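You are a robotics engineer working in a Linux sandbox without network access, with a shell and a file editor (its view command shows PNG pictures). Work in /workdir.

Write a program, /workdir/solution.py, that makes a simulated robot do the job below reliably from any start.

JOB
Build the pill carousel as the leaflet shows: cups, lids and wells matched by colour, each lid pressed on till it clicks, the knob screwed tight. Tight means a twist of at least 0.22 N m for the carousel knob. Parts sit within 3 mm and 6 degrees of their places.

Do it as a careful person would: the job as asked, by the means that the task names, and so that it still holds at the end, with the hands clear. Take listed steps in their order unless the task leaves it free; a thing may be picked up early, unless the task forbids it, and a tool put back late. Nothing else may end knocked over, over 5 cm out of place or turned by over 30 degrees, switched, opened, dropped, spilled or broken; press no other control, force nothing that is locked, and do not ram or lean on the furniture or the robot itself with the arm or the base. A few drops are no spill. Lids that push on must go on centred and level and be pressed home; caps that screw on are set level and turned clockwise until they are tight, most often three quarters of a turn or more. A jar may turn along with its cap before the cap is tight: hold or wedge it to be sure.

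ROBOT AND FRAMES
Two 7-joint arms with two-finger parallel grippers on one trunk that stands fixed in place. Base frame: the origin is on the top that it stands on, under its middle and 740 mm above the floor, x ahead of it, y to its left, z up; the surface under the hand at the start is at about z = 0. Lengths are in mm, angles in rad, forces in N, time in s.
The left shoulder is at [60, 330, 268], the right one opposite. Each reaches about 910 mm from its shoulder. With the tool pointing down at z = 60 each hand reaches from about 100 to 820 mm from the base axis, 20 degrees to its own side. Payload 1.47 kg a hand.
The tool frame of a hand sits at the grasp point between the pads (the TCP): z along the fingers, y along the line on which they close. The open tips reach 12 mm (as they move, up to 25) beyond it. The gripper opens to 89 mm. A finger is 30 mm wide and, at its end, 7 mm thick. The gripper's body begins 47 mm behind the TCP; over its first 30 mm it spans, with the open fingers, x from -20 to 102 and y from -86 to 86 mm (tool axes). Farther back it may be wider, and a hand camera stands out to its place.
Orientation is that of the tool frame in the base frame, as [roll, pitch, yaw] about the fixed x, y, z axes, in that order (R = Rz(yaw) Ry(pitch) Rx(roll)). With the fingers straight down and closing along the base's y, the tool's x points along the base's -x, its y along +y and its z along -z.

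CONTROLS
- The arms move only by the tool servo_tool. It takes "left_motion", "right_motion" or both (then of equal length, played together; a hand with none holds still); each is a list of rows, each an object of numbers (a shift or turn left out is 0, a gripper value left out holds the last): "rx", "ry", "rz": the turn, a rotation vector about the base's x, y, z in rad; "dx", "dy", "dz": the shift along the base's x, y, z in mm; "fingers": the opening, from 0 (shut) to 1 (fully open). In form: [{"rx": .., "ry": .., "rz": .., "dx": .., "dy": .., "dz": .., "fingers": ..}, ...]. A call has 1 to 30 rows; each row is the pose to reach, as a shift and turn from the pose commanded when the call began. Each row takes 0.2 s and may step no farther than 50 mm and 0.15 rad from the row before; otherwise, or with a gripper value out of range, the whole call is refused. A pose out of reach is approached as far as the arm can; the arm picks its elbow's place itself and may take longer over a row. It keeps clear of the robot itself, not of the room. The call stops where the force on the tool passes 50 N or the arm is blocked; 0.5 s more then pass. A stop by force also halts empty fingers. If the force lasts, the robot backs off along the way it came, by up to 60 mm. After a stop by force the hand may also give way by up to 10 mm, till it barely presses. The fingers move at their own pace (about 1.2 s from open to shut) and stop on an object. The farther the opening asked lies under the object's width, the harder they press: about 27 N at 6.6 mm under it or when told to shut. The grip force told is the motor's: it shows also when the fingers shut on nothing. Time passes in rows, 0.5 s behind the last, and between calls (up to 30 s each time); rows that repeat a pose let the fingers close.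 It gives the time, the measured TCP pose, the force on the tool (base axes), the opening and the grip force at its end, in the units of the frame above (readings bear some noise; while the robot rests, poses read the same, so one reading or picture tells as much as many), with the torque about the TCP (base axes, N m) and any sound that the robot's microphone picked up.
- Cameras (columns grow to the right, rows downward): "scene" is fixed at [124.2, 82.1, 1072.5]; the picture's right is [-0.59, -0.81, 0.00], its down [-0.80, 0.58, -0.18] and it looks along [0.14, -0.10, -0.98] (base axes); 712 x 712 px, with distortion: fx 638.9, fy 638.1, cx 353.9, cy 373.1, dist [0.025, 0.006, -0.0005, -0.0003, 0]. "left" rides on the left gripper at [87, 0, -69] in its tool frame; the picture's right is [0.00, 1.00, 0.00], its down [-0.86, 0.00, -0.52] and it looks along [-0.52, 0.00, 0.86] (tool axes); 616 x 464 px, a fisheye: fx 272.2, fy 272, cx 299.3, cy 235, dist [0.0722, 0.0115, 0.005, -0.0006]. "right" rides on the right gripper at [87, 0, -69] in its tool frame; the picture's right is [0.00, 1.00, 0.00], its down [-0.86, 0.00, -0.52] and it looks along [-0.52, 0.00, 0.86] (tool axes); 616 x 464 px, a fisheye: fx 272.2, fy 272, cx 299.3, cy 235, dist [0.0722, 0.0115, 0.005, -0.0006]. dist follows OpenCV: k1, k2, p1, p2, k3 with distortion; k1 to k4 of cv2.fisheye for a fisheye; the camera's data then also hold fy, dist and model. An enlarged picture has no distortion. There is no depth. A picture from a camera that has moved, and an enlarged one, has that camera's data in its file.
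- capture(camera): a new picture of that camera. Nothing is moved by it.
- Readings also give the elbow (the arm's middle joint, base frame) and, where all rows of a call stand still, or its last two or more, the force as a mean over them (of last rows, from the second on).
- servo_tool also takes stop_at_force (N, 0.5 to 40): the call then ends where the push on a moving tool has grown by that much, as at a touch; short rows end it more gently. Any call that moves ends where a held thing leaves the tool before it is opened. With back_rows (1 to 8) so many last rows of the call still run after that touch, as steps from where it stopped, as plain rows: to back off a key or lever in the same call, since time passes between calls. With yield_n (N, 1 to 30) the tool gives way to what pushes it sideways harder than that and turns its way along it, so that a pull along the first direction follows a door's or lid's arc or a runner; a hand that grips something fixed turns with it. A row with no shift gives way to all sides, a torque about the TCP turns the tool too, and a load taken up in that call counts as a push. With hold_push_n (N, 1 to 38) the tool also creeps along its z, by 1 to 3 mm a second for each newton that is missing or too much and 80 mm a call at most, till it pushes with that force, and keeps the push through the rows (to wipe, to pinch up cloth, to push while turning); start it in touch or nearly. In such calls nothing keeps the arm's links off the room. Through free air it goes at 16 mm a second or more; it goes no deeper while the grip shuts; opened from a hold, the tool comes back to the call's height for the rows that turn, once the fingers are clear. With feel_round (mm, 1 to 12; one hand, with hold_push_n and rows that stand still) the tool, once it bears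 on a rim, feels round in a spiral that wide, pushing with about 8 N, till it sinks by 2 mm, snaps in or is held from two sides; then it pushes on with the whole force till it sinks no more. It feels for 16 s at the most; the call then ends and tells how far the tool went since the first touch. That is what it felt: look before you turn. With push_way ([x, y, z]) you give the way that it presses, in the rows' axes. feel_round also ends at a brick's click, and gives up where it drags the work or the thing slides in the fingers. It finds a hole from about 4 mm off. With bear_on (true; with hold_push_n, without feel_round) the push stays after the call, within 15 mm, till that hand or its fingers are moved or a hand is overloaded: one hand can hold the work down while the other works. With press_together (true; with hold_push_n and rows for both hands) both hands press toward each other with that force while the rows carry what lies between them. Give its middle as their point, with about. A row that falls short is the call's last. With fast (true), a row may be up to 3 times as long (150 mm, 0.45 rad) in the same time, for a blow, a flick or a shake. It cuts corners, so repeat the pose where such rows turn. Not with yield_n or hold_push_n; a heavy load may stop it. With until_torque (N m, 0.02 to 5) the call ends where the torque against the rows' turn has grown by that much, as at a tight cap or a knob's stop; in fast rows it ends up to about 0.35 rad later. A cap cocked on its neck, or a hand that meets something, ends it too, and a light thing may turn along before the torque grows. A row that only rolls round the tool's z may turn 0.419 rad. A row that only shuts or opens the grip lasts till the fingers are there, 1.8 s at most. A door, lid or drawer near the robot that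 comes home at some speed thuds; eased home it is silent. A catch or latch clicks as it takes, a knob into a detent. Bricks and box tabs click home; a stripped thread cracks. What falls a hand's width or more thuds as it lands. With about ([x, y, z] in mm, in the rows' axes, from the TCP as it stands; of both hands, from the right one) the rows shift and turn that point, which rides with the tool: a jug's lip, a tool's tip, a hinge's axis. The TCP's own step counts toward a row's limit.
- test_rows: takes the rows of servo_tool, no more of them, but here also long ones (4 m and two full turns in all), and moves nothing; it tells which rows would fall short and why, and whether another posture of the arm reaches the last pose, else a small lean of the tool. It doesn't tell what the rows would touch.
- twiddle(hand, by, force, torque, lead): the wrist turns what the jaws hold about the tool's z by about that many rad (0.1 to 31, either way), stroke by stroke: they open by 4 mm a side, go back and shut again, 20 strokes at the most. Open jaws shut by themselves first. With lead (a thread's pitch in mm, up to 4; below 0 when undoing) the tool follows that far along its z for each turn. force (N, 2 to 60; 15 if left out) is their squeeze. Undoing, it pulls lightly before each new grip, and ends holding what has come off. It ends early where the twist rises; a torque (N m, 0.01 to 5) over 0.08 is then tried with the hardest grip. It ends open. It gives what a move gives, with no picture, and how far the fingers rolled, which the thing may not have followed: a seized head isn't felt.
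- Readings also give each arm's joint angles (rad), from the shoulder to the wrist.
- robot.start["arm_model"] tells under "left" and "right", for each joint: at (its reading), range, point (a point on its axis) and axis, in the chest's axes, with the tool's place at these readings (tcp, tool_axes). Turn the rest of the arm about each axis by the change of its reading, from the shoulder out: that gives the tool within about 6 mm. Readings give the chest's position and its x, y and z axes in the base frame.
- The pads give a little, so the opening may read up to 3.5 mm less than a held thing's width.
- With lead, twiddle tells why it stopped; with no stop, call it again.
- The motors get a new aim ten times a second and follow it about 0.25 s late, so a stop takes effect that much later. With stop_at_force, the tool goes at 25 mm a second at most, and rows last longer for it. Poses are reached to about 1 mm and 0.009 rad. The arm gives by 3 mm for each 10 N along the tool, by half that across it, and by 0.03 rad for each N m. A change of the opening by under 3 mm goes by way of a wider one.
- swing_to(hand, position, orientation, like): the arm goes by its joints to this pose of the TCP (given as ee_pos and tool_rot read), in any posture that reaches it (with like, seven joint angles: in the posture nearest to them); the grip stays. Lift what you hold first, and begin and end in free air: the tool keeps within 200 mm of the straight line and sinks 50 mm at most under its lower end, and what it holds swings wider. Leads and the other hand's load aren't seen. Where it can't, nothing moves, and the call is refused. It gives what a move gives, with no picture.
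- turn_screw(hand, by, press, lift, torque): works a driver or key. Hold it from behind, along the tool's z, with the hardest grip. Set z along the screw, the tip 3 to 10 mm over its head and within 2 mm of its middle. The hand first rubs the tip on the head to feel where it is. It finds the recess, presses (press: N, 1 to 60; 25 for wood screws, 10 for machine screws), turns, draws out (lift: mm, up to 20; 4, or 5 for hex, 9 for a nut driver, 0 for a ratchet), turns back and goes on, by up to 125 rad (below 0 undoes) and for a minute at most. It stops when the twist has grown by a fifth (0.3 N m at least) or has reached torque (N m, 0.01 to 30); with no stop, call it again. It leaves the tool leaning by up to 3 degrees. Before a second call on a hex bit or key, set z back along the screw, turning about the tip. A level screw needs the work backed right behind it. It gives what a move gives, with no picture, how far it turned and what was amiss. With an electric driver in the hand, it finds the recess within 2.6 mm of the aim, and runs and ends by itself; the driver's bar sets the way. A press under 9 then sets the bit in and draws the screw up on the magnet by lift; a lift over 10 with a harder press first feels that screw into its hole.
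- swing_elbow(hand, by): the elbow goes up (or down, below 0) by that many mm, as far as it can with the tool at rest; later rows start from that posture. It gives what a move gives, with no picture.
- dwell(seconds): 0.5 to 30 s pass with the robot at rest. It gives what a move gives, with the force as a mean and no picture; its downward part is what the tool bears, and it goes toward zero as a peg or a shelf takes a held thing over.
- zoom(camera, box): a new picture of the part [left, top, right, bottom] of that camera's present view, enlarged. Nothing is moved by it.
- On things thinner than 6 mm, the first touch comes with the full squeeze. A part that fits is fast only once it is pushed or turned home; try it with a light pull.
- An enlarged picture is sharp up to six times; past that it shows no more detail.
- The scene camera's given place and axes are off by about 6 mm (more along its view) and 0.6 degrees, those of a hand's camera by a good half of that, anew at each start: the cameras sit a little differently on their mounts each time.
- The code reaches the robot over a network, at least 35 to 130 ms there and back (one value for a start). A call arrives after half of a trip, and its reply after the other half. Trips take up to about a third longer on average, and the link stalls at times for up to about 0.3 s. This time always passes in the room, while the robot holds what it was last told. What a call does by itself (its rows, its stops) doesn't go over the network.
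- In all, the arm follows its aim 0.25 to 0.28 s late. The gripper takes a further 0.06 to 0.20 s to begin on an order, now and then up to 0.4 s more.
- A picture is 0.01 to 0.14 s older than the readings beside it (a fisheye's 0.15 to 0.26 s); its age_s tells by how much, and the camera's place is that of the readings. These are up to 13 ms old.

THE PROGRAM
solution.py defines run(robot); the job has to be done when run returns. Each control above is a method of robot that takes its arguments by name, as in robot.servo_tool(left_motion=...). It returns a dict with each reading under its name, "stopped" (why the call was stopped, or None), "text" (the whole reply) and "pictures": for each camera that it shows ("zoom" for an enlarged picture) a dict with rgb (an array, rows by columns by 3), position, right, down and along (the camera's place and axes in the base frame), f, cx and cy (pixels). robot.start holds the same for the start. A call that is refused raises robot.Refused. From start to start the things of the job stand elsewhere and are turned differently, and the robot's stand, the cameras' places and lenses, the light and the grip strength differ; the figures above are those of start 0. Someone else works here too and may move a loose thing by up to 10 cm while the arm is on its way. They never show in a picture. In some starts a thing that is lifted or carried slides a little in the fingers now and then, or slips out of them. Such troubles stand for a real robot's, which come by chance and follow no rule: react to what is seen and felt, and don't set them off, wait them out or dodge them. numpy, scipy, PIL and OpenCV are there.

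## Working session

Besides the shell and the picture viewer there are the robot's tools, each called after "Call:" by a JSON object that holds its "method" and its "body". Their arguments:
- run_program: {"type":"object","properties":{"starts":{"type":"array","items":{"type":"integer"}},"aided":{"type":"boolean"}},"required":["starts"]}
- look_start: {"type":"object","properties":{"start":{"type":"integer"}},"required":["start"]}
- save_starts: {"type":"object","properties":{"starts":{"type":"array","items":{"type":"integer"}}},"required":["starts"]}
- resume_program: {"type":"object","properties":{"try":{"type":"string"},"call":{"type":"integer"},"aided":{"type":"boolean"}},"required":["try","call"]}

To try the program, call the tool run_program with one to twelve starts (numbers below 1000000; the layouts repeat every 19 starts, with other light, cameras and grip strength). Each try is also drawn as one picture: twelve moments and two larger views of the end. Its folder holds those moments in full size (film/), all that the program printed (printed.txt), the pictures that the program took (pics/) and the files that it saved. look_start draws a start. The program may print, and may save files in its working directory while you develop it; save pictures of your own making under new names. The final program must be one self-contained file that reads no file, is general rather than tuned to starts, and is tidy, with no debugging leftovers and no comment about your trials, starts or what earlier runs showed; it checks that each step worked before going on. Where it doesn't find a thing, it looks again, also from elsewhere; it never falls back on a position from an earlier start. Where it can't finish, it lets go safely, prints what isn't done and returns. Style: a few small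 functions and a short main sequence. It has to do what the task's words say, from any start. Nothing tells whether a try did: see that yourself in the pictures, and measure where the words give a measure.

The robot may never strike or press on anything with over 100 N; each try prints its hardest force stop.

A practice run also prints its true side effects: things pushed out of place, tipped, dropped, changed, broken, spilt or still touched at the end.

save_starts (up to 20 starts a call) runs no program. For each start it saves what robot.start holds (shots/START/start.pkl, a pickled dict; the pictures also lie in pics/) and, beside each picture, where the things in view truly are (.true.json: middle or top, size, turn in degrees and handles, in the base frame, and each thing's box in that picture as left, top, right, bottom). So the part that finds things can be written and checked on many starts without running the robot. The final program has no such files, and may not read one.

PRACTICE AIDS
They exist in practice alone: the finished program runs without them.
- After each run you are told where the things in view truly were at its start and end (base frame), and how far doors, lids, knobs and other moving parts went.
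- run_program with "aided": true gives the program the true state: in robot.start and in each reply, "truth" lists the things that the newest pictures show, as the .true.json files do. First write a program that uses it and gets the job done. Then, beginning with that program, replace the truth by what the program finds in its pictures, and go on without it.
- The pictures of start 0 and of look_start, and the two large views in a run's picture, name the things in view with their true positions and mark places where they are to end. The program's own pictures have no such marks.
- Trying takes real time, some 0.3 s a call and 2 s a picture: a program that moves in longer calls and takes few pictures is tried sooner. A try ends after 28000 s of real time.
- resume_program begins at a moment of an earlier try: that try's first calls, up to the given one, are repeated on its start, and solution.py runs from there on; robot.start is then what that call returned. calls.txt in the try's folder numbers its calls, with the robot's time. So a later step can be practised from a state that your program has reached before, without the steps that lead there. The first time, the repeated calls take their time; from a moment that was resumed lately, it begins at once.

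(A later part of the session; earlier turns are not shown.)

```bash
cd /workdir; cat src/h_steps.py
```

```text
# ---------------------------------------------------------------- looking round

def look_round(hand):
    """Whole pictures from high over this arm's side of the table, the last from its resting place."""
    views = []
    for inward, reach, look in (1.0, TUCKED[0], np.pi), (0.2, 420, 1.6):
        way = hand.side * inward
        if hand.visit(hand.shoulder * (1, 1, 0) + reach * heading(way) + TUCKED[1] * UP, way - hand.side * look):
            views.append(hand.look())
    hand.retire()
    return views + [hand.look()]


def look_elsewhere(hand):
    """Whole pictures from some places, picked at random, over this arm's side of the table."""
    views = []
    for inward, reach, look in hand.job.random.uniform((-0.6, 300, -np.pi), (1.4, 480, np.pi), (6, 3)):
        if hand.visit(hand.shoulder * (1, 1, 0) + reach * heading(hand.side * inward) + 290 * UP, look):
            views.append(hand.look())
    return views


def look_at_base(hand, base):
    """Close views of the base from several sides and heights, and whole pictures from the higher ones."""
    close, whole = [], []
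    for turn, aside, height in (0, 50, 250), (1.6, -50, HOVER), (-1.0, -50, HOVER), (-2.4, 50, 220):
        yaw = bearing(hand.shoulder - base.pose[:3]) + turn
        inward = heading(bearing(hand.shoulder - base.pose[:3]))
        if any(hand.visit(base.pose[:3] + aside * heading(yaw + np.pi / 2) + nearer * inward + height * UP, yaw)
               for nearer in (0, 50, 100)):
            close.append(hand.look(base.pose[:3] + DISC_TOP * UP, 115))
            whole += [hand.look()] if height > HOVER else []
    return close, whole


def spot_base(job, views):
    """Puts the base where these whole pictures show its outline best."""
    points = grid((50, job.room.right), (job.room.back, 500), 3)
    job.base.pose[:3] = points.reshape(-1, 3)[ring_evidence(views, points, BASE_RADIUS, DISC_TOP).argmax()]


def map_table(job, views):
    """Finds the parts and the clutter in these whole pictures."""
    find_parts(views, job.parts, job.base.cylinders(), job.table_grid())
    job.room = Room(views, [job.base, *job.parts])


def review_parts(job):
    """Finds the loose parts that stand upright anew, as one may have been moved into the way of another."""
    views = [view for hand in job.hands for view in look_round(hand) + look_elsewhere(hand)]
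    find_parts(views, [part for part in job.loose if not part.fallen], job.base.cylinders() + job.room.core(), job.table_grid())


def survey(job):
    """Finds the base, calibrates both cameras on it, and maps the table."""
    views = [hand.first_view for hand in job.hands]
    for hand in job.hands:
        hand.choose_rest()
    for hand in job.hands:
        views += look_round(hand)
    job.room = Room(views, [])
    spot_base(job, views)
    map_table(job, views)
    for hand in job.hands:
        for _ in range(3):
            close, whole = look_at_base(hand, job.base)
            if calibrate(hand, close, job.base):
                break
            spot_base(job, look_round(hand))
        else:
            raise Trouble(f'the {hand.name} camera does not find the base')
        views += whole
    map_table(job, views)
    for hand in job.hands * 2:
        if any(part.pose is None for part in job.parts):
            views += look_elsewhere(hand)
            map_table(job, views)
    job.room.clutter = job.room.clutter[job.room.clutter[:, 3] > 80]   # a part that is still missing is among the low things
    for part in job.parts:
        if part.pose is None:
            part.pose, part.fallen = search(job, part), True
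            part.merit = 0  #DBG
    job.room = Room(views, job.room.things)
    job.log += [dump(view, 'survey') for view in views]  #DBG
    print('  found', ' '.join(f'{p.colour[:2]}{p.kind.name[0]}:' + (f'{p.merit:.2f}' if p.pose is not None else 'NONE') for p in job.loose))  #DBG


# ---------------------------------------------------------------- taking a part

YAWS = np.radians(np.arange(0, 360, 10))
SWIVELS = 0, 0.4, -0.4, 0.8, -0.8, 1.2, -1.2
OPENING = 14      # the open fingers are so much wider than a part
OVER_PARTS = 60   # finger tips at this height clear every loose part


def grasp_pose(kind, foot, yaw, tilt):
    """The tool's pose that grips a part standing on this foot."""
    axes = pointing_down(yaw, tilt)
    tips = foot + (kind.tips + 15 * abs(np.sin(tilt))) * UP + 18 * axes[:, 2] * (1, 1, 0)
    return tips - FINGER_TIP * axes[:, 2], axes


def way_down(hand, part, position, axes, width):
    """The cheapest clear way down to a pose of the tool at a part: its cost and the posture above; None if there is none."""
    best = None
    for swivel in SWIVELS:
        if best and best[0] < 6 * abs(swivel) - ROOMY + 2:
            break
        low, high = (posture(hand, np.r_[position[:2], z], axes, swivel) for z in (position[2], HOVER))
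        if low is not None and high is not None:
            room = min(hand.clearance(q, width + OPENING, part) for q in (low, (low + high) / 2, high))
            cost = 6 * abs(swivel) + 0.5 * abs(high[6]) - room + hand.job.random.uniform(0, 2 * hand.job.failures)
            if room > 1.5 and (best is None or cost < best[0]):
                best = cost, high
    return best


def approaches(hand, part, pose, tilt):
    """The clear ways down to a part that stands in this pose, by the index of their yaw."""
    ways = [way_down(hand, part, *grasp_pose(part.kind, pose[:3], yaw, tilt), 2 * part.kind.radius) for yaw in YAWS + pose[3]]
    return {index: way for index, way in enumerate(ways) if way}


def plan_carry(job, part, goals, tilt=0.0):
    """The cheapest carry with this tilt to one of these poses: its cost, the hand, the posture to start from, the pose."""
    plans = []
    for hand in job.hands:
        takes = approaches(hand, part, part.pose, tilt)
        effort = np.linalg.norm(part.pose[:3] - hand.shoulder) / 100 + 2 * hand.resting
        for goal in goals if takes else ():
            puts = approaches(hand, part, goal, tilt)
            plans += [(takes[a][0] + puts[b][0] + effort, hand, takes[a][1], goal) for a, b in product(takes, puts)
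                      if a == b or part.kind is not COVER or goal[2] == 0]
    return min(plans, key=lambda plan: plan[0], default=None)


def free_spots(job, part):
    """Poses on the table with room round them and in easy reach, the nearest to the part first."""
    points = grid((180, job.room.right), (520, job.base.pose[1] + 420), 25).reshape(-1, 3)
    radius = max(r for _, _, r, _ in Part(part.kind, part.colour, np.zeros(6)).cylinders())
    spots = [point for point in points if min(np.linalg.norm(point[:2] - hand.shoulder[:2]) for hand in job.hands) > 270
             and min(job.room.clearance(np.array([[*point[:2], z, radius]]), part) for z in (5, 60)) > 32]
    here = job.base.pose[:3] if part.pose is None else part.pose[:3]
    return [np.r_[spot, 0, 0, 0] for spot in sorted(spots, key=lambda spot: np.linalg.norm(spot - here))]


def find_room(job, part, planner):
    """What a planner gives; for a part that lies against something, the fingers' margins shrink till it finds a way."""
    try:
        for job.leeway in range(0, 16, 2):
            if plan := planner():
                print('  leeway', job.leeway) if job.leeway else 0  #DBG
                return plan
    finally:
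        job.leeway = 0
    raise Trouble(f'no hand can reach {part}')


def choose_carry(job, part):
    """Hand, posture and goal for the next carry: to its seat if a hand can do that upright, else to a free spot."""
    seat = job.base.seat(part)
    best = plan_carry(job, part, [seat])
    if best is None or best[0] > 0:
        spots = [spot for spot in free_spots(job, part)[:24:6] if plan_carry(job, replace(part, pose=spot), [seat])]
        for tilt in 0, -0.25, 0.25, -0.45, 0.45, -0.6, 0.6, -0.75, 0.75:
            plan, penalty = plan_carry(job, part, spots, tilt), 6 + 10 * abs(tilt)
            if plan and (best is None or plan[0] + penalty < best[0]):
                best = plan[0] + penalty, *plan[1:]
            if best and best[0] < 0:
                break
    return best and best[1:]


def sight(hand, part, radius):
    """Measures a part's pose anew from close by."""
    view = hand.look(part.pose[:3] + part.kind.height * UP / 2, radius)
    hand.job.log.append(dump(view, 'take', part, part.pose))  #DBG
    part.pose = part.locate(view)
    if part.pose is None:
        raise Trouble(f'{part} is not where it was')
    return view


def descend(hand, position, **options):
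    if hand.move(position, step=4, stop_at_force=5, **options)['stopped']:
        raise Trouble('the fingers met something on their way down')


def pick_up(hand, part, position, grip):
    """Lowers the open fingers to a position, takes the part in this grip and lifts it."""
    for over in part.kind.height - part.kind.tips + 4, 0:
        descend(hand, position + over * UP)
    hand.move(gap=0)
    hand.held, hand.grip = part, replace(grip, foot=grip.foot + (position - hand.position) @ hand.axes * (1, 0, 1))
    print(f'{hand.job.reply["time"]:.0f} take', part, hand.name, part.pose, getattr(part, 'note', ''), 'tilt %.2f' % np.arcsin(hand.axes[2, 0]), 'gap', hand.gap, 'grip', hand.grip)  #DBG
    part.pose = None
    hand.check_held()
    hand.lift()


def take(job, part):
    """Picks an upright part up; gives the hand, and the pose to bring it to: its seat or, at first, a free spot."""
    hand, above, goal = find_room(job, part, lambda: choose_carry(job, part))
    hand.travel(above)
    if part.kind is COVER:
        view = sight(hand, part, 105)
        part.pose[3] = part.notch(view, part.pose)
        hand, above, goal = find_room(job, part, lambda: choose_carry(job, part))
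        hand.travel(above)
    axes = hand.commanded[1]
    yaw, tilt = bearing(-axes[:, 0]), np.arcsin(axes[2, 0])
    position, _ = grasp_pose(part.kind, part.pose[:3], yaw, tilt)
    descend(hand, position + (OVER_PARTS - part.kind.tips) * UP, gap=2 * part.kind.radius + OPENING, pause=2)
    sight(hand, part, 40)
    position, _ = grasp_pose(part.kind, part.pose[:3], yaw, tilt)
    pick_up(hand, part, position, Grip((part.pose[:3] - position) @ axes, part.pose[3] - yaw, tilt, 2 * part.kind.radius))
    return hand, goal


def postures_over(hand, part, grip, goal, yaws=YAWS):
    """The postures from which a part in this grip can be lowered to a goal, with one of these yaws; best first."""
    ways = [way_down(hand, part, goal[:3] - axes @ grip.foot, axes, grip.width) for axes in (pointing_down(yaw - grip.yaw, grip.tilt) for yaw in yaws)]
    return [q for _, q in sorted(filter(None, ways), key=lambda way: way[0] + 0.5 * abs(way[1][6] - hand.joints[6]))][:6]


def let_go(hand):
    hand.held = None
    hand.move(gap=hand.gap + 13, pause=2)
    hand.lift()


def set_down(hand, spots, yaws=YAWS):
    """Sets the held part on the first of these free spots of the table that the hand can reach."""
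    part = hand.held
    spot, postures = next(((spot, ways) for spot in spots if (ways := postures_over(hand, part, hand.grip, spot, yaws))), (None, []))
    hand.travel(*postures)
    position = spot[:3] - hand.axes @ hand.grip.foot
    hand.move(position + 20 * UP)
    hand.move(position - 8 * UP, step=2, stop_at_force=3)
    part.pose = np.r_[spot[:3], hand.yaw + hand.grip.yaw, 0, 0]
    let_go(hand)


def empty_hands(job):
    """Raises the hands; what one still holds is set down on the table."""
    for hand in job.hands:
        if hand.held:
            hand.lift()
            set_down(hand, free_spots(job, hand.held)[::3])
        elif hand.position[2] < HOVER - 5:
            let_go(hand)


# ---------------------------------------------------------------- fitting a part

def look_for_base(job, hand):
    """Locates the base from where the hand is; gives the view."""
    for view in (hand.look(job.base.pose[:3] + 35 * UP, radius) for radius in (112, 260)):
        pose = job.base.locate(view)
        job.log.append(dump(view, 'base', None, job.base.pose, len(job.base.fitted)))  #DBG
        if pose is not None:
            job.base.pose = pose
            return view
    raise Trouble('the base is not in sight')


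def held_pose(hand):
    """The pose of the part in the hand, checked by sight."""
    part = hand.held
    expected = np.r_[hand.position + hand.axes @ hand.grip.foot, hand.yaw + hand.grip.yaw, 0, 0]
    view = hand.look(expected[:3] + part.kind.height * UP / 2, 100 if part.kind is COVER else 38)
    hand.job.log.append(dump(view, 'held', part, expected))  #DBG
    pose, share = fit_outline(view, part.outline(), expected, [0, 1, 2], (2, 1.5, 1.2, 1.2))
    print('     held %.2f' % share, (pose[:3] - expected[:3]) @ hand.axes)  #DBG
    if share < 0.45 or np.linalg.norm(pose - expected) > 3:
        raise Trouble(f'{part} has slid in the fingers')
    return np.r_[pose[:2], expected[2:]] if part.kind in (CUP, LID) else expected


def aim(job, hand):
    """Goes over the held part's seat and measures both; gives the tool's pose that has the part seated."""
    part, base = hand.held, job.base
    for _ in range(3):
        planned = base.seat(part)
        hand.travel(*postures_over(hand, part, hand.grip, planned, [planned[3]] if part.kind is COVER else YAWS + hand.grip.yaw))
        view = look_for_base(job, hand)
        seat = base.seat(part)
        if np.linalg.norm(seat[:2] - planned[:2]) < 10 and abs(wrap(seat[3] - planned[3])) < 0.1:
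            break
    if part.kind is LID:
        seat[:2] += fit_outline(view, outline(base.rim(part.colour)), base.pose, [0, 1], (1.5, 1))[0][:2] - base.pose[:2]
    print('     base', base.pose[[0, 1, 3]], base.note)  #DBG
    pose = held_pose(hand)
    turn = turn_z(wrap(seat[3] - pose[3]) * (part.kind is COVER))
    return seat[:3] - turn @ (pose[:3] - hand.position), pointing_down(bearing(-turn @ hand.axes[:, 0]))


def insert(job, hand):
    """Lowers the held part into or onto its seat; a lid is pressed till it clicks."""
    part, kind = hand.held, hand.held.kind
    position, axes = aim(job, hand)
    hand.move(position + (kind.entry - kind.seat + 15) * UP, axes, step=20)
    position, heard = position + kind.thread * UP, ''
    for beyond, force in [(6, 15), (10, 20), (14, 25)] if kind is LID else [(7, 4)] * 3:
        heard += hand.move(position - beyond * UP, step=2, stop_at_force=force)['text']
        print('     in', hand.position - position, hand.reading('wrist_force'), 'snap' in heard)  #DBG
        if hand.position[2] - position[2] > (1 if kind.thread else 1.5):
            heard += hand.move(pause=8, hold_push_n=10, feel_round=3)['text']
            print('     felt', hand.position - position, hand.reading('wrist_force'))  #DBG
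            position[:2] = hand.position[:2]
        elif kind is not LID or 'snap' in heard:
            return
    raise Trouble(f'{part} does not go home')


def check_seated(job, hand, part):
    """Looks whether the part that was let go sits in its place; if not, it counts as loose again."""
    view = look_for_base(job, hand)
    seat = job.base.seat(part)
    _, share = fit_outline(view, outline(job.base.rim(part.colour)), job.base.pose, [0, 1], (2, 1.2))
    twist = wrap(part.notch(view, seat) - seat[3]) if part.kind is COVER else 0
    print('     seated %.2f' % share, 'notch %.1f' % np.degrees(twist) if twist else '')  #DBG
    if share < 0.3 or abs(twist) > np.radians(3.5):
        job.base.fitted.remove(part)
        part.pose = seat
        raise Trouble(f'{part} does not sit right')
```

```bash
cd /workdir; cat src/i_fall.py src/k_knob.py src/m_main.py
```

```text
# ---------------------------------------------------------------- a part that has fallen or was moved

NEUTRALS = {'grey': (-9, 0.3), 'white': (-0.6, 9), 'black': (-9, -0.3)}   # their range of brightness against the table


def body(kind):
    """Radius and height of the cylinder that makes a part's silhouette."""
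    return (COVER_RADIUS, 4.5) if kind is COVER else (kind.radius, kind.height)


def half_height(radius, height, lean):
    """How high the middle of a leaning cylinder is over its lowest point."""
    return radius * abs(np.sin(lean)) + height / 2 * abs(np.cos(lean))


def lean_pose(middle, height, lean, toward):
    """The pose of a part with this middle, its top leaning toward a bearing."""
    axis = np.sin(lean) * heading(toward) + np.cos(lean) * UP
    return np.r_[middle - height / 2 * axis, toward, lean * heading(toward + np.pi / 2)[:2]]


def contour(view, middle, axis, radius, height):
    """Points round the silhouettes that cylinders, given as rows of middles and axes, have in a view."""
    half, side = np.linspace(0, np.pi, 14), np.linspace(1, -1, 6)[1:-1]
    angle, level = np.r_[half, [np.pi] * 4, half + np.pi, [0] * 4], np.r_[[1] * 14, side, [-1] * 14, -side]
    axis = axis * np.sign(((view.eye - middle) * axis).sum(1, keepdims=True))
    across = np.cross(axis, middle - view.eye)
    across /= np.linalg.norm(across, axis=1, keepdims=True) + 1e-9
    weights = np.c_[radius * np.cos(angle), radius * np.sin(angle), level * height / 2]
    return middle[:, None] + weights @ np.stack([across, np.cross(across, axis), axis], 1)


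def likeness(job, view, part):
    """For each pixel: 1 where it looks like the part and no known thing explains that, -1 on bare table."""
    table, seen = view.table() > 0, (tint(view.rgb) - view.hand.white)[..., None, :]
    palette = np.array([SHADES[colour][:2] for colour in COLOURS] + [view.hand.table_tint - view.hand.white])
    strength = ((seen * palette).sum(-1) / (palette ** 2).sum(-1)).clip(0.7, 1.2)
    nearest = np.linalg.norm(seen - strength[..., None] * palette, axis=-1).argmin(-1)
    own, alike = nearest == COLOURS.index('grey' if part.colour in NEUTRALS else part.colour), [part.colour]
    other = np.where(table, -1, -0.3)
    if part.colour in NEUTRALS:
        light = np.log((view.rgb.mean(-1) + 1) / view.table_light())
        other[light < -0.4] = 0   # their shaded sides take on the table's tint
        own &= (light > NEUTRALS[part.colour][0]) & (light < NEUTRALS[part.colour][1])
        if part.kind is KNOB:
            own, table = own | (light < -1.3), table & (light > -1.3)
        alike = [] if part.kind is KNOB else NEUTRALS
    result = np.where(own & ~table, 1, other) * view.unhidden
    for x, y, radius, top in (c for thing in job.room.things if thing is not part for c in thing.cylinders(alike)):
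        if radius != BASE_RADIUS or part.colour == 'white':
            pixels = view.pixels(contour(view, np.array([[x, y, top / 2]]), UP[None], radius + 2, top + 2)).clip(-1e4, 1e4)
            result[(cv2.fillPoly(np.uint8(0 * table), pixels.astype(np.int32), 1) > 0) & (result > -1)] = 0
    return result.astype(np.float32)


def likely_places(job, views, part):
    """Points at which these whole pictures show a patch of the part's look and size, best first."""
    points, (radius, height) = job.table_grid()[::2, ::2], body(part.kind)
    size = np.sqrt(radius * max(radius, height / 2)) / 4   # in steps of the grid
    allowed = np.ones(points.shape[:2], bool)
    for x, y, r, _ in [*job.room.core(), *FIXTURES]:
        allowed &= np.hypot(points[..., 0] - x, points[..., 1] - y) > r + 10
    images, places = [likeness(job, view, part) for view in views], []
    for level in 12, 40, 70:
        total, weights = 0, 0.3
        for view, image in zip(views, images):
            patch, seen = (view.sample(points + level * UP, layer) for layer in (image.clip(0), np.float32(image != 0)))
            inner, outer, seen = (cv2.GaussianBlur(layer, (0, 0), k * size) for layer, k in ((patch, 0.5), (patch, 2), (seen, 0.5)))
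            weight = seen * (300 / np.linalg.norm(points - view.eye, axis=-1).clip(300)) ** 3
            total, weights = total + weight * (inner - outer) / (seen + 0.1), weights + weight
        over_base = np.linalg.norm(points - job.base.pose[:3], axis=-1) < BASE_RADIUS + radius
        places += peaks(total / weights * (allowed & (over_base | (level < 20))), points + level * UP, 0.12)
    print('  places', [(round(float(s), 2), p) for s, p in sorted(places, key=lambda place: -place[0])[:4]])  #DBG
    return [point for _, point in sorted(places, key=lambda place: -place[0])]


def views_round(job, place, radius):
    """Enlarged pictures of a place from up to three sides."""
    views, taken = [], []
    for hand in sorted(job.hands, key=lambda hand: np.linalg.norm(place - hand.shoulder) + 150 * hand.resting):
        for yaw in hand.yaw + np.radians([0, 120, -120, 150, -150, 90, -90, 180, 60, -60, 30, -30]):
            if len(views) < 3 and all(abs(wrap(yaw - other)) > 1.4 for other in taken) and any(
                    hand.visit(place - back * heading(yaw) + (HOVER + 10) * UP - place[2] * UP / 2, yaw) for back in (60, 10, 120, -50)):
                views.append(hand.look(place, radius))
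                taken.append(yaw)
    return views


def edge_images(view):
    """A close view's edges, as two layers each: sharp, and with a wide halo that leads a search to them."""
    edge = edge_field(cv2.resize(view.rgb, None, fx=0.25, fy=0.25, interpolation=cv2.INTER_AREA))
    sharp = np.float32(np.dstack([edge.real, edge.imag]))
    return [cv2.resize(image, view.rgb.shape[1::-1]) * view.unhidden[..., None] for image in (sharp, 2 * cv2.GaussianBlur(sharp, (0, 0), 3))]


def edge_support(view, edges, loops):
    """For each closed row of points: how much of it lies along these edges (up to 1)."""
    step = (view.pixels(np.roll(loops, 1, 1)) - view.pixels(np.roll(loops, -1, 1))) @ (1, -1j) + 1e-9
    return ((view.sample(loops, edges) @ (1, 1j) * step.conj() ** 2).real / abs(step)).sum(1) / abs(step).sum(1)


def hollow_evidence(views, kind, pose):
    """How well the views show a dark opening in the end that this pose has on top: above 0 if they do, below if not."""
    top, around = placed(kind.height * UP, pose), heading(np.arange(32) * np.pi / 16)
    rings = placed(np.vstack([(kind.hollow[0] + more) * around + kind.height * UP for more in (-2, 1)]), pose).reshape(2, -1, 3)
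    facing = np.array([(view.eye - top) @ (top - pose[:3]) / kind.height / np.linalg.norm(view.eye - top) for view in views])
    darker = np.array([np.median(np.diff(np.log(view.sample(rings).mean(-1) + 4), axis=0)) for view in views])
    print('     hollow', darker[facing > 0.1], facing[facing > 0.1])  #DBG
    return (facing - 0.1).clip(0) @ (darker.clip(0, 0.15) - 0.05)


def fit_silhouette(job, views, part, place):
    """The part's pose in these close views of a place, standing, lying or anyhow; None if it is not there."""
    radius, height = body(part.kind)
    images = [(view, cv2.GaussianBlur(likeness(job, view, part), (0, 0), 4), *edge_images(view)) for view in views]

    def middle(x, y, lift, lean, toward):
        return np.stack([x, y, lift + half_height(radius, height, lean)], -1)

    def evidence(values):
        """For columns of values: the likeness inside and round the silhouettes, and their support by sharp and wide edges."""
        centre, axis = middle(*values), np.sin(values[3])[:, None] * heading(values[4]) + np.cos(values[3])[:, None] * UP
        rows = []
        for view, colour, *edges in images:
            loop, inner, core, outer = (contour(view, centre, axis, k * radius + more, k * height + 2 * more)
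                                        for k, more in ((1, 0), (1, -2), (0.5, 0), (1, 4)))
            rows.append([view.sample(np.hstack([inner, core[:, ::2]]), colour).mean(1), view.sample(outer, colour).clip(0).mean(1),
                         *(edge_support(view, image, loop) for image in edges)])
        return np.mean(rows, axis=0)

    reach = [(place[k] - 30 - radius / 3, place[k] + 30 + radius / 3) for k in (0, 1)]
    attitudes = [(1, (0, 0), (0, 0), (0, 0)), (0.93, (0, 70), (0, 0.7 if part.kind is COVER else np.pi / 2), (-4, 4))]
    attitudes += [(1, (0, 0), (np.pi / 2, np.pi / 2), (-2, 2))] * (part.kind is not COVER)
    fits = [(weight, differential_evolution(lambda values: -np.dot((0.7, -0.4, 1, 1), evidence(values)), reach + bounds, strategy='rand1bin', seed=0,
                                            popsize=30, maxiter=150, tol=0.003, polish=False, vectorized=True, updating='deferred'))
            for weight, *bounds in attitudes]
    values = min(fits, key=lambda fit: fit[0] * fit[1].fun)[1].x
    inside, beside, support, _ = evidence(values[:, None])[:, 0]
    print('  silhouette', part, len(views), values, np.array([-fit.fun for _, fit in fits]), 'inside %.2f beside %.2f support %.2f' % (inside, beside, support))  #DBG
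    if support + (inside - beside) / 2 < 0.7 or inside < -0.05:
        return None
    poses = [lean_pose(middle(*values), height, *way) for way in (values[3:], (np.pi - values[3], np.pi + values[4]))]
    if part.kind.hollow and part.kind.hollow[1] * np.subtract(*(hollow_evidence(views, part.kind, pose) for pose in poses)) < 0:
        return poses[1]
    return poses[0]


def inspect(job, part, place):
    """Looks at a place from all round; gives the part's pose there, or None."""
    views = views_round(job, place, 40 + body(part.kind)[0])
    job.log += [dict(dump(view, 'inspect', part, place), things=things_now(job)) for view in views]  #DBG
    return fit_silhouette(job, views, part, place) if len(views) > 1 else None


def search(job, part):
    """Looks for a part, from where the hands are and then from elsewhere; gives its pose."""
    views, tried = [], []
    at_work = [(lambda hand: [hand.look()], hand) for hand in job.hands if not hand.resting]
    for look, hand in at_work + list(product((look_round, look_elsewhere), job.hands)):
        views += look(hand)
        job.log += [dict(dump(view, 'search', part), things=things_now(job)) for view in views if not hasattr(view, 'logged') and not setattr(view, 'logged', 1)]  #DBG
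        for place in likely_places(job, views, part)[:4]:
            if all(np.linalg.norm((place - other)[:2]) > 25 for other in tried):
                tried.append(place)
                pose = inspect(job, part, place)
                if pose is not None:
                    return pose
    raise Trouble(f'{part} is not to be found')


def pinch(job, kind, line, stances):
    """A place for a part's middle, in the tool's axes, at which the pads cover enough of a line through it; None if none.

    In each stance, a tilt of the tool and a lean of the part, the finger tips stay over the part's lowest point."""
    x, z = np.mgrid[-30:31:2, 0:40:1].reshape(2, -1)
    along = np.linspace(-line, line, int(2 * np.linalg.norm(line)))
    covered = ((abs(x + along[:, :1]) < 13) & (abs(z + along[:, 2:] - 10) < 13)).sum(0).clip(0, 22)
    for tilt, lean in stances:
        tips = half_height(kind.radius, kind.height, lean) - x * np.sin(tilt) - 15 * abs(np.sin(tilt)) - (FINGER_TIP - z) * np.cos(tilt)
        covered *= tips > 2 + 5 * (kind is COVER)
    merit = covered - 0.05 * np.hypot(x, z - 15) + job.random.uniform(0, 99 * job.leeway, len(x))
    best = (merit * (covered > 6)).argmax()
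    return np.array([x[best], 0, z[best]]) if covered[best] > 6 else None


def grips(job, part, new_lean):
    """The best grips with which a part can be given a new lean, each as hand, posture above, position and grip."""
    kind, axis, lean = part.kind, placed(UP, part.pose) - part.pose[:3], np.linalg.norm(part.pose[4:])
    middle, holds, plans = part.pose[:3] + kind.height / 2 * axis, [], []
    for yaw in part.pose[3] + YAWS[::3]:
        sideways = axis @ heading(yaw + np.pi / 2)
        if abs(sideways) < 0.15:   # across the part
            holds += [(yaw, wrap(new - np.arctan2(axis @ heading(yaw), axis[2])), np.pi * (new < 0), axis * kind.height / 2, 2 * kind.radius)
                      for new in {new_lean, -new_lean}]
        elif abs(sideways) > 0.99 and new_lean == np.pi / 2:   # from end to end
            holds.append((yaw, 0, np.sign(sideways) * np.pi / 2, heading(yaw) * kind.radius / 3, kind.height))
    for hand, (yaw, turn, own_yaw, line, width), tilt in product(job.hands, holds, np.arange(-0.7, 1.15, 0.1)):
        axes, new_tilt = pointing_down(yaw, tilt), tilt + turn
        offset = pinch(job, kind, line @ axes, [(tilt, lean), (new_tilt, new_lean)]) if -0.75 < new_tilt < 1.15 else None
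        if offset is not None and (way := way_down(hand, part, middle - axes @ offset, axes, width)):
            foot = offset - half_height(kind.radius, kind.height, new_lean) * pointing_down(0, new_tilt)[2]
            plans.append((way[0] + 4 * (tilt ** 2 + new_tilt ** 2), hand, way[1], middle - axes @ offset, Grip(foot, own_yaw, new_tilt, width)))
    return [plan[1:] for plan in sorted(plans, key=lambda plan: plan[0])[:8]]


def plan_righting(job, part, spots):
    """A grip, spot and yaws for setting a part down a quarter turn nearer to upright, or so nearly that it settles."""
    tipping = np.arctan2(part.kind.radius, part.kind.height / 2)
    lean, slack = (0, tipping / 2) if np.linalg.norm(part.pose[4:]) < 2.2 else (np.pi / 2, (np.pi / 2 - tipping) / 2)
    return next(((*plan, spot, YAWS) for new_lean in (lean, lean + slack) for plan in grips(job, part, new_lean)
                 for spot in spots if postures_over(plan[0], part, plan[3], spot)), None)


def plan_shift(job, part, spots):
    """A grip, spot and yaw for laying a part down as it is, but where it can be righted."""
    lean = np.pi / 2 if np.linalg.norm(part.pose[4:]) < 2.2 else np.pi
    middle, plans = half_height(part.kind.radius, part.kind.height, lean) * UP, grips(job, part, lean)
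    for spot, yaw in product(spots, job.random.permutation(YAWS[::4])):
        plan = next((plan for plan in plans if postures_over(plan[0], part, plan[3], spot, [yaw])), None)
        if plan and plan_righting(job, replace(part, pose=lean_pose(spot[:3] + middle, part.kind.height, lean, yaw)), spots):
            return *plan, spot, [yaw]
    return None


def turn_over(job, part):
    """Brings a fallen part nearer to upright; where no hand can do that, it is first laid where one can."""
    spots = free_spots(job, part)[:40:10]
    hand, above, position, grip, spot, yaws = find_room(job, part, lambda: plan_righting(job, part, spots) or plan_shift(job, part, spots))
    print('  turn', part, hand.name, part.pose, grip, 'shift' if len(yaws) == 1 else '', spot[:2])  #DBG
    hand.travel(above)
    hand.move(gap=grip.width + OPENING, pause=2)
    pick_up(hand, part, position, grip)
    set_down(hand, [spot, *spots], yaws)


def recover(job, part):
    """Finds a part that is not where it was, and stands it upright if it has fallen over."""
    for _ in range(5):
        seen = None if part.pose is None else inspect(job, part, part.pose[:3] + 15 * UP)
        part.fallen, part.pose = True, None
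        part.pose = search(job, part) if seen is None else seen
        if not part.pose[4:].any():
            part.fallen = False
            return
        turn_over(job, part)
    raise Trouble(f'{part} does not stand upright')


# ---------------------------------------------------------------- the knob

def hold_base(job, hand):
    """Presses the base's rim onto the table with the shut finger tips, between two wells; gives the way back."""
    plans = []
    for index, swivel, tilt in product(range(8), SWIVELS, (-0.65, -0.55, -0.8)):
        outward = heading(job.base.pose[3] + (index + 0.5) * np.pi / 4)
        axes = pointing_down(bearing(-outward), tilt)
        touch = job.base.pose[:3] + 100 * outward + DISC_TOP * UP - axes @ (15, 0, FINGER_TIP)
        low, high = (posture(hand, touch - back * axes[:, 2], axes, swivel) for back in (0, 140))
        if low is not None and high is not None:
            room = min(hand.clearance(q, 0, job.base) for q in (low, (low + high) / 2, high))
            cost = 3 * abs(swivel) + 30 * abs(tilt + 0.65) + abs(low[4]) + abs(low[5] - 0.6) - room
            plans += [(cost, high)] * int(room > 4)
    hand.move(gap=0)
    hand.travel(*[high for _, high in sorted(plans, key=lambda plan: plan[0])][:8])
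    away, along = hand.commanded[0], hand.commanded[1][:, 2]
    hand.move(away + 60 * along, step=20)
    for goal, must_touch in (away + 136 * along, False), (away + 136 * along - 8 * UP, True):
        if bool(hand.move(goal, step=4, stop_at_force=5)['stopped']) != must_touch:
            hand.move(away, step=20)
            raise Trouble(f'the {hand.name} hand does not find the rim of the base')
    hand.move(pause=8, hold_push_n=15, push_way=[0, 0, -1], bear_on=True)
    print('  holding', len(plans), np.arcsin(hand.axes[2, 0]), hand.position - (away + 140 * along), hand.reading('wrist_force'))  #DBG
    return away


def twiddle(hand, angle, torque):
    """Screws the knob by up to this angle; gives how far the fingers rolled and whether the twist reached the torque."""
    rolled, way = 0, np.sign(angle)
    for _ in range(8):
        reply = hand.job.call('twiddle', hand=hand.name, by=way * min(abs(angle) - rolled, 31), force=20, torque=torque, lead=way * PITCH)
        hand.commanded = hand.position, hand.axes
        rolled += abs(reply['fingers rolled'])
        if reply['stopped'] or rolled > abs(angle) - 0.3:
            break
    return rolled, 'torque asked' in str(reply['stopped'])


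def screw_tight(job, hand):
    """Turns the knob down the post till it is tight, while the other hand keeps the base from turning."""
    knob, turns = hand.held, 2 * np.pi * KNOB.thread / PITCH
    rest, hand.rest, away = hand.rest, hand.joints, None   # this hand stays while the other comes and goes
    try:
        with suppress(Trouble):
            away = hold_base(job, hand.other)
        hand.held = None
        rolled, reached = twiddle(hand, 1.35 * turns, 0.3)
        print('  rolled', rolled, reached, away is not None, hand.position)  #DBG
        if not reached or rolled < 0.7 * turns:
            twiddle(hand, -rolled - 6, 1)
            hand.move(gap=0)
            hand.held = knob
            raise Trouble(f'{knob} does not run down its thread')
        twiddle(hand, 0.5, 0.42)
    finally:
        hand.rest = hand.joints
        if away is not None:
            hand.other.move(away, step=20)
        with suppress(Trouble):
            hand.other.retire()
        hand.rest = rest


# ---------------------------------------------------------------- the whole job

GIVE_UP = 8   # failures with one part


def fit(job, part):
    """Brings a part to its seat, beginning anew when something goes wrong."""
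    job.failures = 0
    while part in job.loose:
        try:
            empty_hands(job)
            if job.failures in (3, 6):
                review_parts(job)
            if part.pose is None or part.fallen:
                recover(job, part)
            hand, goal = take(job, part)
            if goal[2] == 0:
                set_down(hand, [goal])
                hand, goal = take(job, part)
            insert(job, hand)
            if part.kind is KNOB:
                screw_tight(job, hand)
            job.base.fitted.append(part)
            let_go(hand)
            if part.kind in (CUP, SLEEVE, COVER):
                check_seated(job, hand, part)
        except Trouble as trouble:
            print('AGAIN', trouble)  #DBG
            job.failures += 1
            if job.failures > GIVE_UP:
                raise Trouble(f'{part} could not be fitted: {trouble}') from None


def stand_clear(job):
    """Lets go of everything and draws both hands back."""
    for step in [lambda: empty_hands(job)] * 2 + [hand.retire for hand in job.hands] * 2:
        with suppress(Trouble):
            step()


def run(robot):
    job = Job(robot)
    try:
        survey(job)
        for part in job.parts:
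            fit(job, part)
    except Trouble as trouble:
        print(f'Stopped, as {trouble}. Not fitted:', ', '.join(map(str, job.loose)))
    stand_clear(job)
```

```bash
cd /workdir; cat src/z_exp.py exp_flip.py exp_drop.py ed.py off.py; tail -5 solution.py
```

```text
def dump(v, tag, part=None, pose=None, fitted=None):
    return dict(tag=tag, hand=v.hand.name, tcp=v.tcp, axes=v.axes, gap=v.gap, lens=v.lens, part=part and (part.kind.name, part.colour), pose=None if pose is None else pose.copy(), fitted=fitted)


def things_now(job):
    return job.base.pose.copy(), len(job.base.fitted), [None if p.pose is None else p.pose.copy() for p in job.parts], job.room.back, job.room.right, job.room.clutter


def save_state(job, name):
    index = {id(p): k for k, p in enumerate(job.parts)}
    print('-- call', job.calls, 'state', name)
    pickle.dump(dict(calls=job.calls, reply={k: v for k, v in job.reply.items() if k != 'pictures'}, base=job.base.pose, fitted=[index[id(p)] for p in job.base.fitted], poses=[p.pose for p in job.parts],
                     room=(job.room.back, job.room.right, job.room.clutter),
                     hands=[(h.mount, h.white, h.rest, None, h.commanded, h.held and index[id(h.held)]) for h in job.hands]), open(f'state_{name}.pkl', 'wb'))


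def load_state(robot, folder, name):
    class Proxy:
        start = pickle.load(open(f'/workdir/runs/{folder}/views.pkl', 'rb'))['start']
        def __getattr__(self, what): return getattr(robot, what)
    job, S = Job(Proxy()), pickle.load(open(f'/workdir/runs/{folder}/state_{name}.pkl', 'rb'))
    job.reply, job.calls, job.base.pose, job.base.fitted, job.settled = S['reply'], S['calls'], S['base'], [job.parts[k] for k in S['fitted']], False
    for p, pose in zip(job.parts, S['poses']): p.pose = pose
    job.room.back, job.room.right, job.room.clutter = S['room']
    job.room.things = [job.base, *job.parts]
    for h, (h.mount, h.white, h.rest, h.grip, h.commanded, held) in zip(job.hands, S['hands']): h.held = None if held is None else job.parts[held]
    return job


RESUME = None


def run(robot):
    t0 = time.time()
    job = load_state(robot, *RESUME) if RESUME else Job(robot)
    try:
        if not RESUME:
            survey(job)
        for part in job.loose:
            save_state(job, len(job.base.fitted))
            fit(job, part)
        save_state(job, 19)
    except Trouble as trouble:
        print('TROUBLE', trouble)
    finally:
        stand_clear(job)
        print('\n' * 3000 + 'END', job.reply['time'], time.time() - t0, len(job.base.fitted))
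        pickle.dump(dict(start=job.robot.start, views=job.log, moves=job.moves, mounts={h.name: (h.mount, h.white) for h in job.hands}, base=job.base.pose), open('views.pkl', 'wb'))


def tell(job, part, where):
    for thing in job.robot.last or []:
        if part.colour in thing['name'] and part.kind.name == thing['name'].split()[-1] or part.colour in ('white', 'black') and part.kind.name in thing['name']:
            print('  TRUTH', where, {k: thing.get(k) for k in ('name', 'centre', 'yaw', 'tilt', 'foot_top_z')})
            return thing


_inspect = inspect
def inspect(job, part, place):
    n = len(job.log)
    pose = _inspect(job, part, place)
    truth = tell(job, part, 'inspect')
    for d in job.log[n:]: d['truth'] = truth
    if pose is not None: print('  FOUND middle', placed(UP * body(part.kind)[1] / 2, pose), 'lean %.0f toward %.0f' % (np.degrees(np.linalg.norm(pose[4:])), np.degrees(wrap(pose[3]))))
    return pose


def drop(job, part, mode, rng):
    hand = None
    if mode == 'flip':
        plan = grips(job, part, np.pi / 2)
        if plan:
            hand, above, position, grip = plan[0]
            hand.travel(above)
            hand.move(gap=grip.width + OPENING, pause=2)
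            pick_up(hand, part, position, grip)
            t0 = np.arcsin(hand.axes[2, 0]); tilt = t0 + np.sign(grip.tilt - t0) * (2.3 if grip.tilt > t0 else 2.1)
    if hand is None:
        hand, goal = take(job, part)
        tilt = 1.35 if mode in ('side', 'flip') else rng.uniform(-0.3, 0.3)
    spots = free_spots(job, part)[:40:2]
    for k in range(400):
        spot = spots[rng.integers(len(spots))][:3] + (125 + k / 8) * UP
        if mode == 'base':
            spot = job.base.pose[:3] + rng.uniform(30, 100) * heading(rng.uniform(0, 7)) + HOVER * UP
        q = posture(hand, spot, pointing_down(rng.uniform(-4, 4), tilt), rng.uniform(-1, 1))
        if q is not None and hand.clearance(q) > 8:
            with suppress(Trouble):
                hand.travel(q)
                break
    print('DROP', part, mode, spot, 'tilt %.2f' % tilt)
    hand.move(gap=89, pause=6)


def run(robot):
    class Proxy:
        last = None
        def __getattr__(self, what):
            f = getattr(robot, what)
            if what not in ('zoom', 'capture'): return f
            def g(**k):
                r = f(**k); self.last = r.get('truth'); return r
            return g
    t0 = time.time()
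    job = load_state(Proxy(), *RESUME) if RESUME else Job(Proxy())
    rng = np.random.default_rng(int(abs(job.hands[0].position[0]) * 10) + SEED)
    try:
        if not RESUME:
            survey(job)
        for k in PARTS:
            part = job.parts[k]
            try:
                print('FLIP', part)
                for lean in np.pi / 2, np.pi:
                    spots = free_spots(job, part)[:40:10]
                    hand, above, position, grip, spot, yaw = next((*plan, spot, yaw) for plan in grips(job, part, lean) for spot in spots for yaw in rng.permutation(YAWS[::4]) if postures_over(plan[0], part, plan[3], spot, [yaw])
                        and (lean > 3 or grips(job, replace(part, pose=lean_pose(spot[:3] + part.kind.radius * UP, part.kind.height, lean, yaw)), np.pi)))
                    hand.travel(above); hand.move(gap=grip.width + OPENING, pause=2)
                    pick_up(hand, part, position, grip); set_down(hand, [spot], [yaw])
                    if lean < 3:
                        pose = inspect(job, part, spot[:3] + 15 * UP)
                        if pose is None or abs(np.linalg.norm(pose[4:]) - np.pi / 2) > 0.1: break
                        print('  expected toward %.0f' % np.degrees(wrap(yaw)))
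                        part.pose = lean_pose(placed(part.kind.height / 2 * UP, pose), part.kind.height, np.pi / 2, pose[3] + np.pi * (np.cos(pose[3] - yaw) < 0))
            except (Trouble, StopIteration) as trouble:
                print('NOFLIP', trouble)
            print('RECOVER', part)
            for _ in range(2):
                try:
                    empty_hands(job); recover(job, part); break
                except Trouble as trouble:
                    print('AGAIN', trouble)
    finally:
        stand_clear(job)
        print('\n' * 3000 + 'END', job.reply['time'], time.time() - t0, len(job.base.fitted))
        pickle.dump(dict(start=job.robot.start, views=job.log, moves=job.moves, mounts={h.name: (h.mount, h.white) for h in job.hands}, base=job.base.pose), open('views.pkl', 'wb'))


def tell(job, part, where):
    for thing in job.robot.last or []:
        if part.colour in thing['name'] and part.kind.name == thing['name'].split()[-1] or part.colour in ('white', 'black') and part.kind.name in thing['name']:
            print('  TRUTH', where, {k: thing.get(k) for k in ('name', 'centre', 'yaw', 'tilt', 'foot_top_z')})
            return thing


_inspect = inspect
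def inspect(job, part, place):
    n = len(job.log)
    pose = _inspect(job, part, place)
    truth = tell(job, part, 'inspect')
    for d in job.log[n:]: d['truth'] = truth
    if pose is not None: print('  FOUND middle', placed(UP * body(part.kind)[1] / 2, pose), 'lean %.0f toward %.0f' % (np.degrees(np.linalg.norm(pose[4:])), np.degrees(wrap(pose[3]))))
    return pose


def drop(job, part, mode, rng):
    hand = None
    if mode == 'flip':
        plan = grips(job, part, np.pi / 2)
        if plan:
            hand, above, position, grip = plan[0]
            hand.travel(above)
            hand.move(gap=grip.width + OPENING, pause=2)
            pick_up(hand, part, position, grip)
            t0 = np.arcsin(hand.axes[2, 0]); tilt = t0 + np.sign(grip.tilt - t0) * (2.3 if grip.tilt > t0 else 2.1)
    if hand is None:
        hand, goal = take(job, part)
        tilt = 1.35 if mode in ('side', 'flip') else rng.uniform(-0.3, 0.3)
    spots = free_spots(job, part)[:40:2]
    for k in range(400):
        spot = spots[rng.integers(len(spots))][:3] + (125 + k / 8) * UP
        if mode == 'base':
            spot = job.base.pose[:3] + rng.uniform(30, 100) * heading(rng.uniform(0, 7)) + HOVER * UP
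        q = posture(hand, spot, pointing_down(rng.uniform(-4, 4), tilt), rng.uniform(-1, 1))
        if q is not None and hand.clearance(q) > 8:
            with suppress(Trouble):
                hand.travel(q)
                break
    print('DROP', part, mode, spot, 'tilt %.2f' % tilt)
    hand.move(gap=89, pause=6)


def run(robot):
    class Proxy:
        last = None
        def __getattr__(self, what):
            f = getattr(robot, what)
            if what not in ('zoom', 'capture'): return f
            def g(**k):
                r = f(**k); self.last = r.get('truth'); return r
            return g
    t0 = time.time()
    job = load_state(Proxy(), *RESUME) if RESUME else Job(Proxy())
    rng = np.random.default_rng(int(abs(job.hands[0].position[0]) * 10) + SEED)
    try:
        if not RESUME:
            survey(job)
        for part in job.loose[:COUNT]:
            save_state(job, len(job.base.fitted))
            mode = MODES(job.parts.index(part), rng)
            try:
                if mode: drop(job, part, mode, rng)
            except Trouble as trouble:
                print('DROPPED', trouble)
            try:
                fit(job, part)
            except Trouble as trouble:
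                print('TROUBLE', trouble)
                if part.kind is not LID: break
    finally:
        stand_clear(job)
        print('\n' * 3000 + 'END', job.reply['time'], time.time() - t0, len(job.base.fitted))
        pickle.dump(dict(start=job.robot.start, views=job.log, moves=job.moves, mounts={h.name: (h.mount, h.white) for h in job.hands}, base=job.base.pose), open('views.pkl', 'wb'))
def sub(f,a,b,n=1):
    f='/workdir/src/'+f
    s=open(f).read(); assert s.count(a)>=1,(f,a); open(f,'w').write(s.replace(a,b) if n==0 else s.replace(a,b,n))
def between(f,a,b,new):
    f='/workdir/src/'+f
    s=open(f).read(); i=s.index(a); j=len(s) if b is None else s.index(b,i+1); open(f,'w').write(s[:i]+new+s[j:])
# offline helpers
import glob, types, pickle, numpy as np, geo
from PIL import Image
SRC=''.join(open(f).read() for f in sorted(glob.glob('/workdir/src/[a-y]_*.py')))
exec(compile(SRC,'all','exec'))
class FakeRobot:
    class Refused(Exception): pass
    def __init__(s,st): s.start=st
def load_run(path):
    D=pickle.load(open(path+'/views.pkl','rb')); job=Job(FakeRobot(D['start'])); H={h.name:h for h in job.hands}; V=[]
    for d in D['views']:
        v=View(H[d['hand']],d['lens']); v.tcp,v.axes,v.gap,v.tag=d['tcp'],d['axes'],d['gap'],d['tag']; V.append(v)
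    return job,V
def save(ims,cols,name='v/a.png',scale=1):
    ims=[np.clip(i,0,255).astype(np.uint8) for i in ims]; h=max(i.shape[0] for i in ims); w=max(i.shape[1] for i in ims)
    M=np.zeros((h*((len(ims)+cols-1)//cols),w*cols,3),np.uint8)
    for k,i in enumerate(ims): M[k//cols*h:k//cols*h+i.shape[0],k%cols*w:k%cols*w+i.shape[1]]=i if i.ndim==3 else i[...,None]
    Image.fromarray(cv2.resize(M,None,fx=scale,fy=scale,interpolation=cv2.INTER_AREA)).save(name)
def show_room(room):
    im=np.zeros((580,1000,3),np.uint8)
    for x,y,r,t in room.clutter: cv2.circle(im,(int((1000-y)/2),int((1000-x)/2)),4,[int(c) for c in cv2.applyColorMap(np.uint8([[t*0.85]]),cv2.COLORMAP_JET)[0,0,::-1]],-1)
    for x,y,r,t in [c for p in room.things for c in p.cylinders()]+FIXTURES: cv2.circle(im,(int((1000-y)/2),int((1000-x)/2)),int(r/2),(255,255,255),1)
    cv2.line(im,(int((1000-room.right)/2),0),(int((1000-room.right)/2),600),(255,255,255)); cv2.line(im,(0,int((1000-room.back)/2)),(1000,int((1000-room.back)/2)),(255,255,255))
    return im
class KinRobot(FakeRobot):
    def __init__(s,st): s.start=st; s.r=dict(st); s.log=[]
    def swing_to(s,hand,position,orientation,like):
        s.r=dict(s.r); s.r[hand+'_ee_pos']=position; s.r[hand+'_tool_rot']=orientation; s.r[hand+'_joint angles']=like; s.log.append((hand,np.round(position))); return s.r
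    def dwell(s,seconds): return s.r
def calibrated(s):
    path,mounts,pose=pickle.load(open('cal.pkl','rb'))[s]; job,V=load_run(path)
    for h,m in zip(job.hands[::-1],mounts): h.mount=m
    base=Base(); base.pose=pose
    return job,[h.first_view for h in job.hands]+[v for v in V if v.tag=='survey'],base
KINDS=dict(cup=CUP,lid=LID,sleeve=SLEEVE,cover=COVER,knob=KNOB)
def load_log(path):
    D=pickle.load(open(path+'/views.pkl','rb')); job=Job(FakeRobot(D['start'])); H={h.name:h for h in job.hands}; V=[]
    for n,(m,w) in D['mounts'].items(): H[n].mount,H[n].white=m,w
    job.base.pose=D['base']; job.D=D
    for d in D['views']:
        v=View(H[d['hand']],d['lens']); v.tcp,v.axes,v.gap,v.tag=d['tcp'],d['axes'],d['gap'],d['tag']; v.pose=d['pose']; v.fitted=d['fitted']
        v.part=d['part'] and Part(KINDS[d['part'][0]],d['part'][1]); V.append(v)
    return job,V
def draw(view,shape,pose,size=400,gain=1.5,reach=None):
    im=np.clip(view.lens['rgb']*gain,0,255).astype(np.uint8); k=size/max(im.shape[:2]); im=cv2.resize(im,None,fx=k,fy=k,interpolation=cv2.INTER_AREA if k<1 else cv2.INTER_CUBIC)
    points,outward,side=shape; here=placed(points,pose); facing=((placed(points+outward,pose)-here)*(here-view.eye)).sum(1)
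    for p in view.pixels(here[facing*side>=0]):
        x,y=((p+0.5)*k-0.5).round().astype(int)
        if 0<=x<im.shape[1] and 0<=y<im.shape[0]: im[y,x]=(0,255,255)
    return im
exec(open('/workdir/src/z_exp.py').read().split('RESUME = None')[0])
def state(folder,name): return load_state(FakeRobot(None),folder,name)

def load_fall(path):
    job,V=load_log(path)
    for v,d in zip(V,job.D['views']): v.things=d.get('things'); v.truth=d.get('truth')
    return job,V
def set_things(job,v):
    job.base.pose,n,poses,job.room.back,job.room.right,job.room.clutter=v.things
    job.base.fitted=job.parts[:n]
    for p,pose in zip(job.parts,poses): p.pose=pose
    job.room.things=[job.base,*job.parts]
    return next(p for p in job.parts if p.kind is v.part.kind and p.colour==v.part.colour)
def groups(V):
    G=[]
    for v in V:
        if v.tag=='inspect':
            if G and G[-1][-1].things is not None and np.allclose(G[-1][-1].pose,v.pose) and len(G[-1])<3 and G[-1][-1] is prev: G[-1].append(v)
            else: G.append([v])
        prev=v
    return G
def like_im(job,v,part,size=300):
    L=likeness(job,v,part); im=np.zeros(L.shape+(3,)); im[L>0.5]=(255,255,255); im[L<-0.5]=(120,80,0); im[(L<0)&(L>-0.5)]=(0,0,160)
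    k=size/max(L.shape); return cv2.resize(im,None,fx=k,fy=k,interpolation=cv2.INTER_AREA)
def pic(v,size=300,gain=1.5):
    k=size/max(v.rgb.shape[:2]); return cv2.resize(np.clip(v.lens['rgb']*gain,0,255),None,fx=k,fy=k,interpolation=cv2.INTER_AREA)
    finally:
        stand_clear(job)
        print('\n' * 3000 + 'END', job.reply['time'], time.time() - t0, len(job.base.fitted))
        pickle.dump(dict(start=job.robot.start, views=job.log, moves=job.moves, mounts={h.name: (h.mount, h.white) for h in job.hands}, base=job.base.pose), open('views.pkl', 'wb'))
SEED, PARTS = 0, (15, 18, 12, 4)
```

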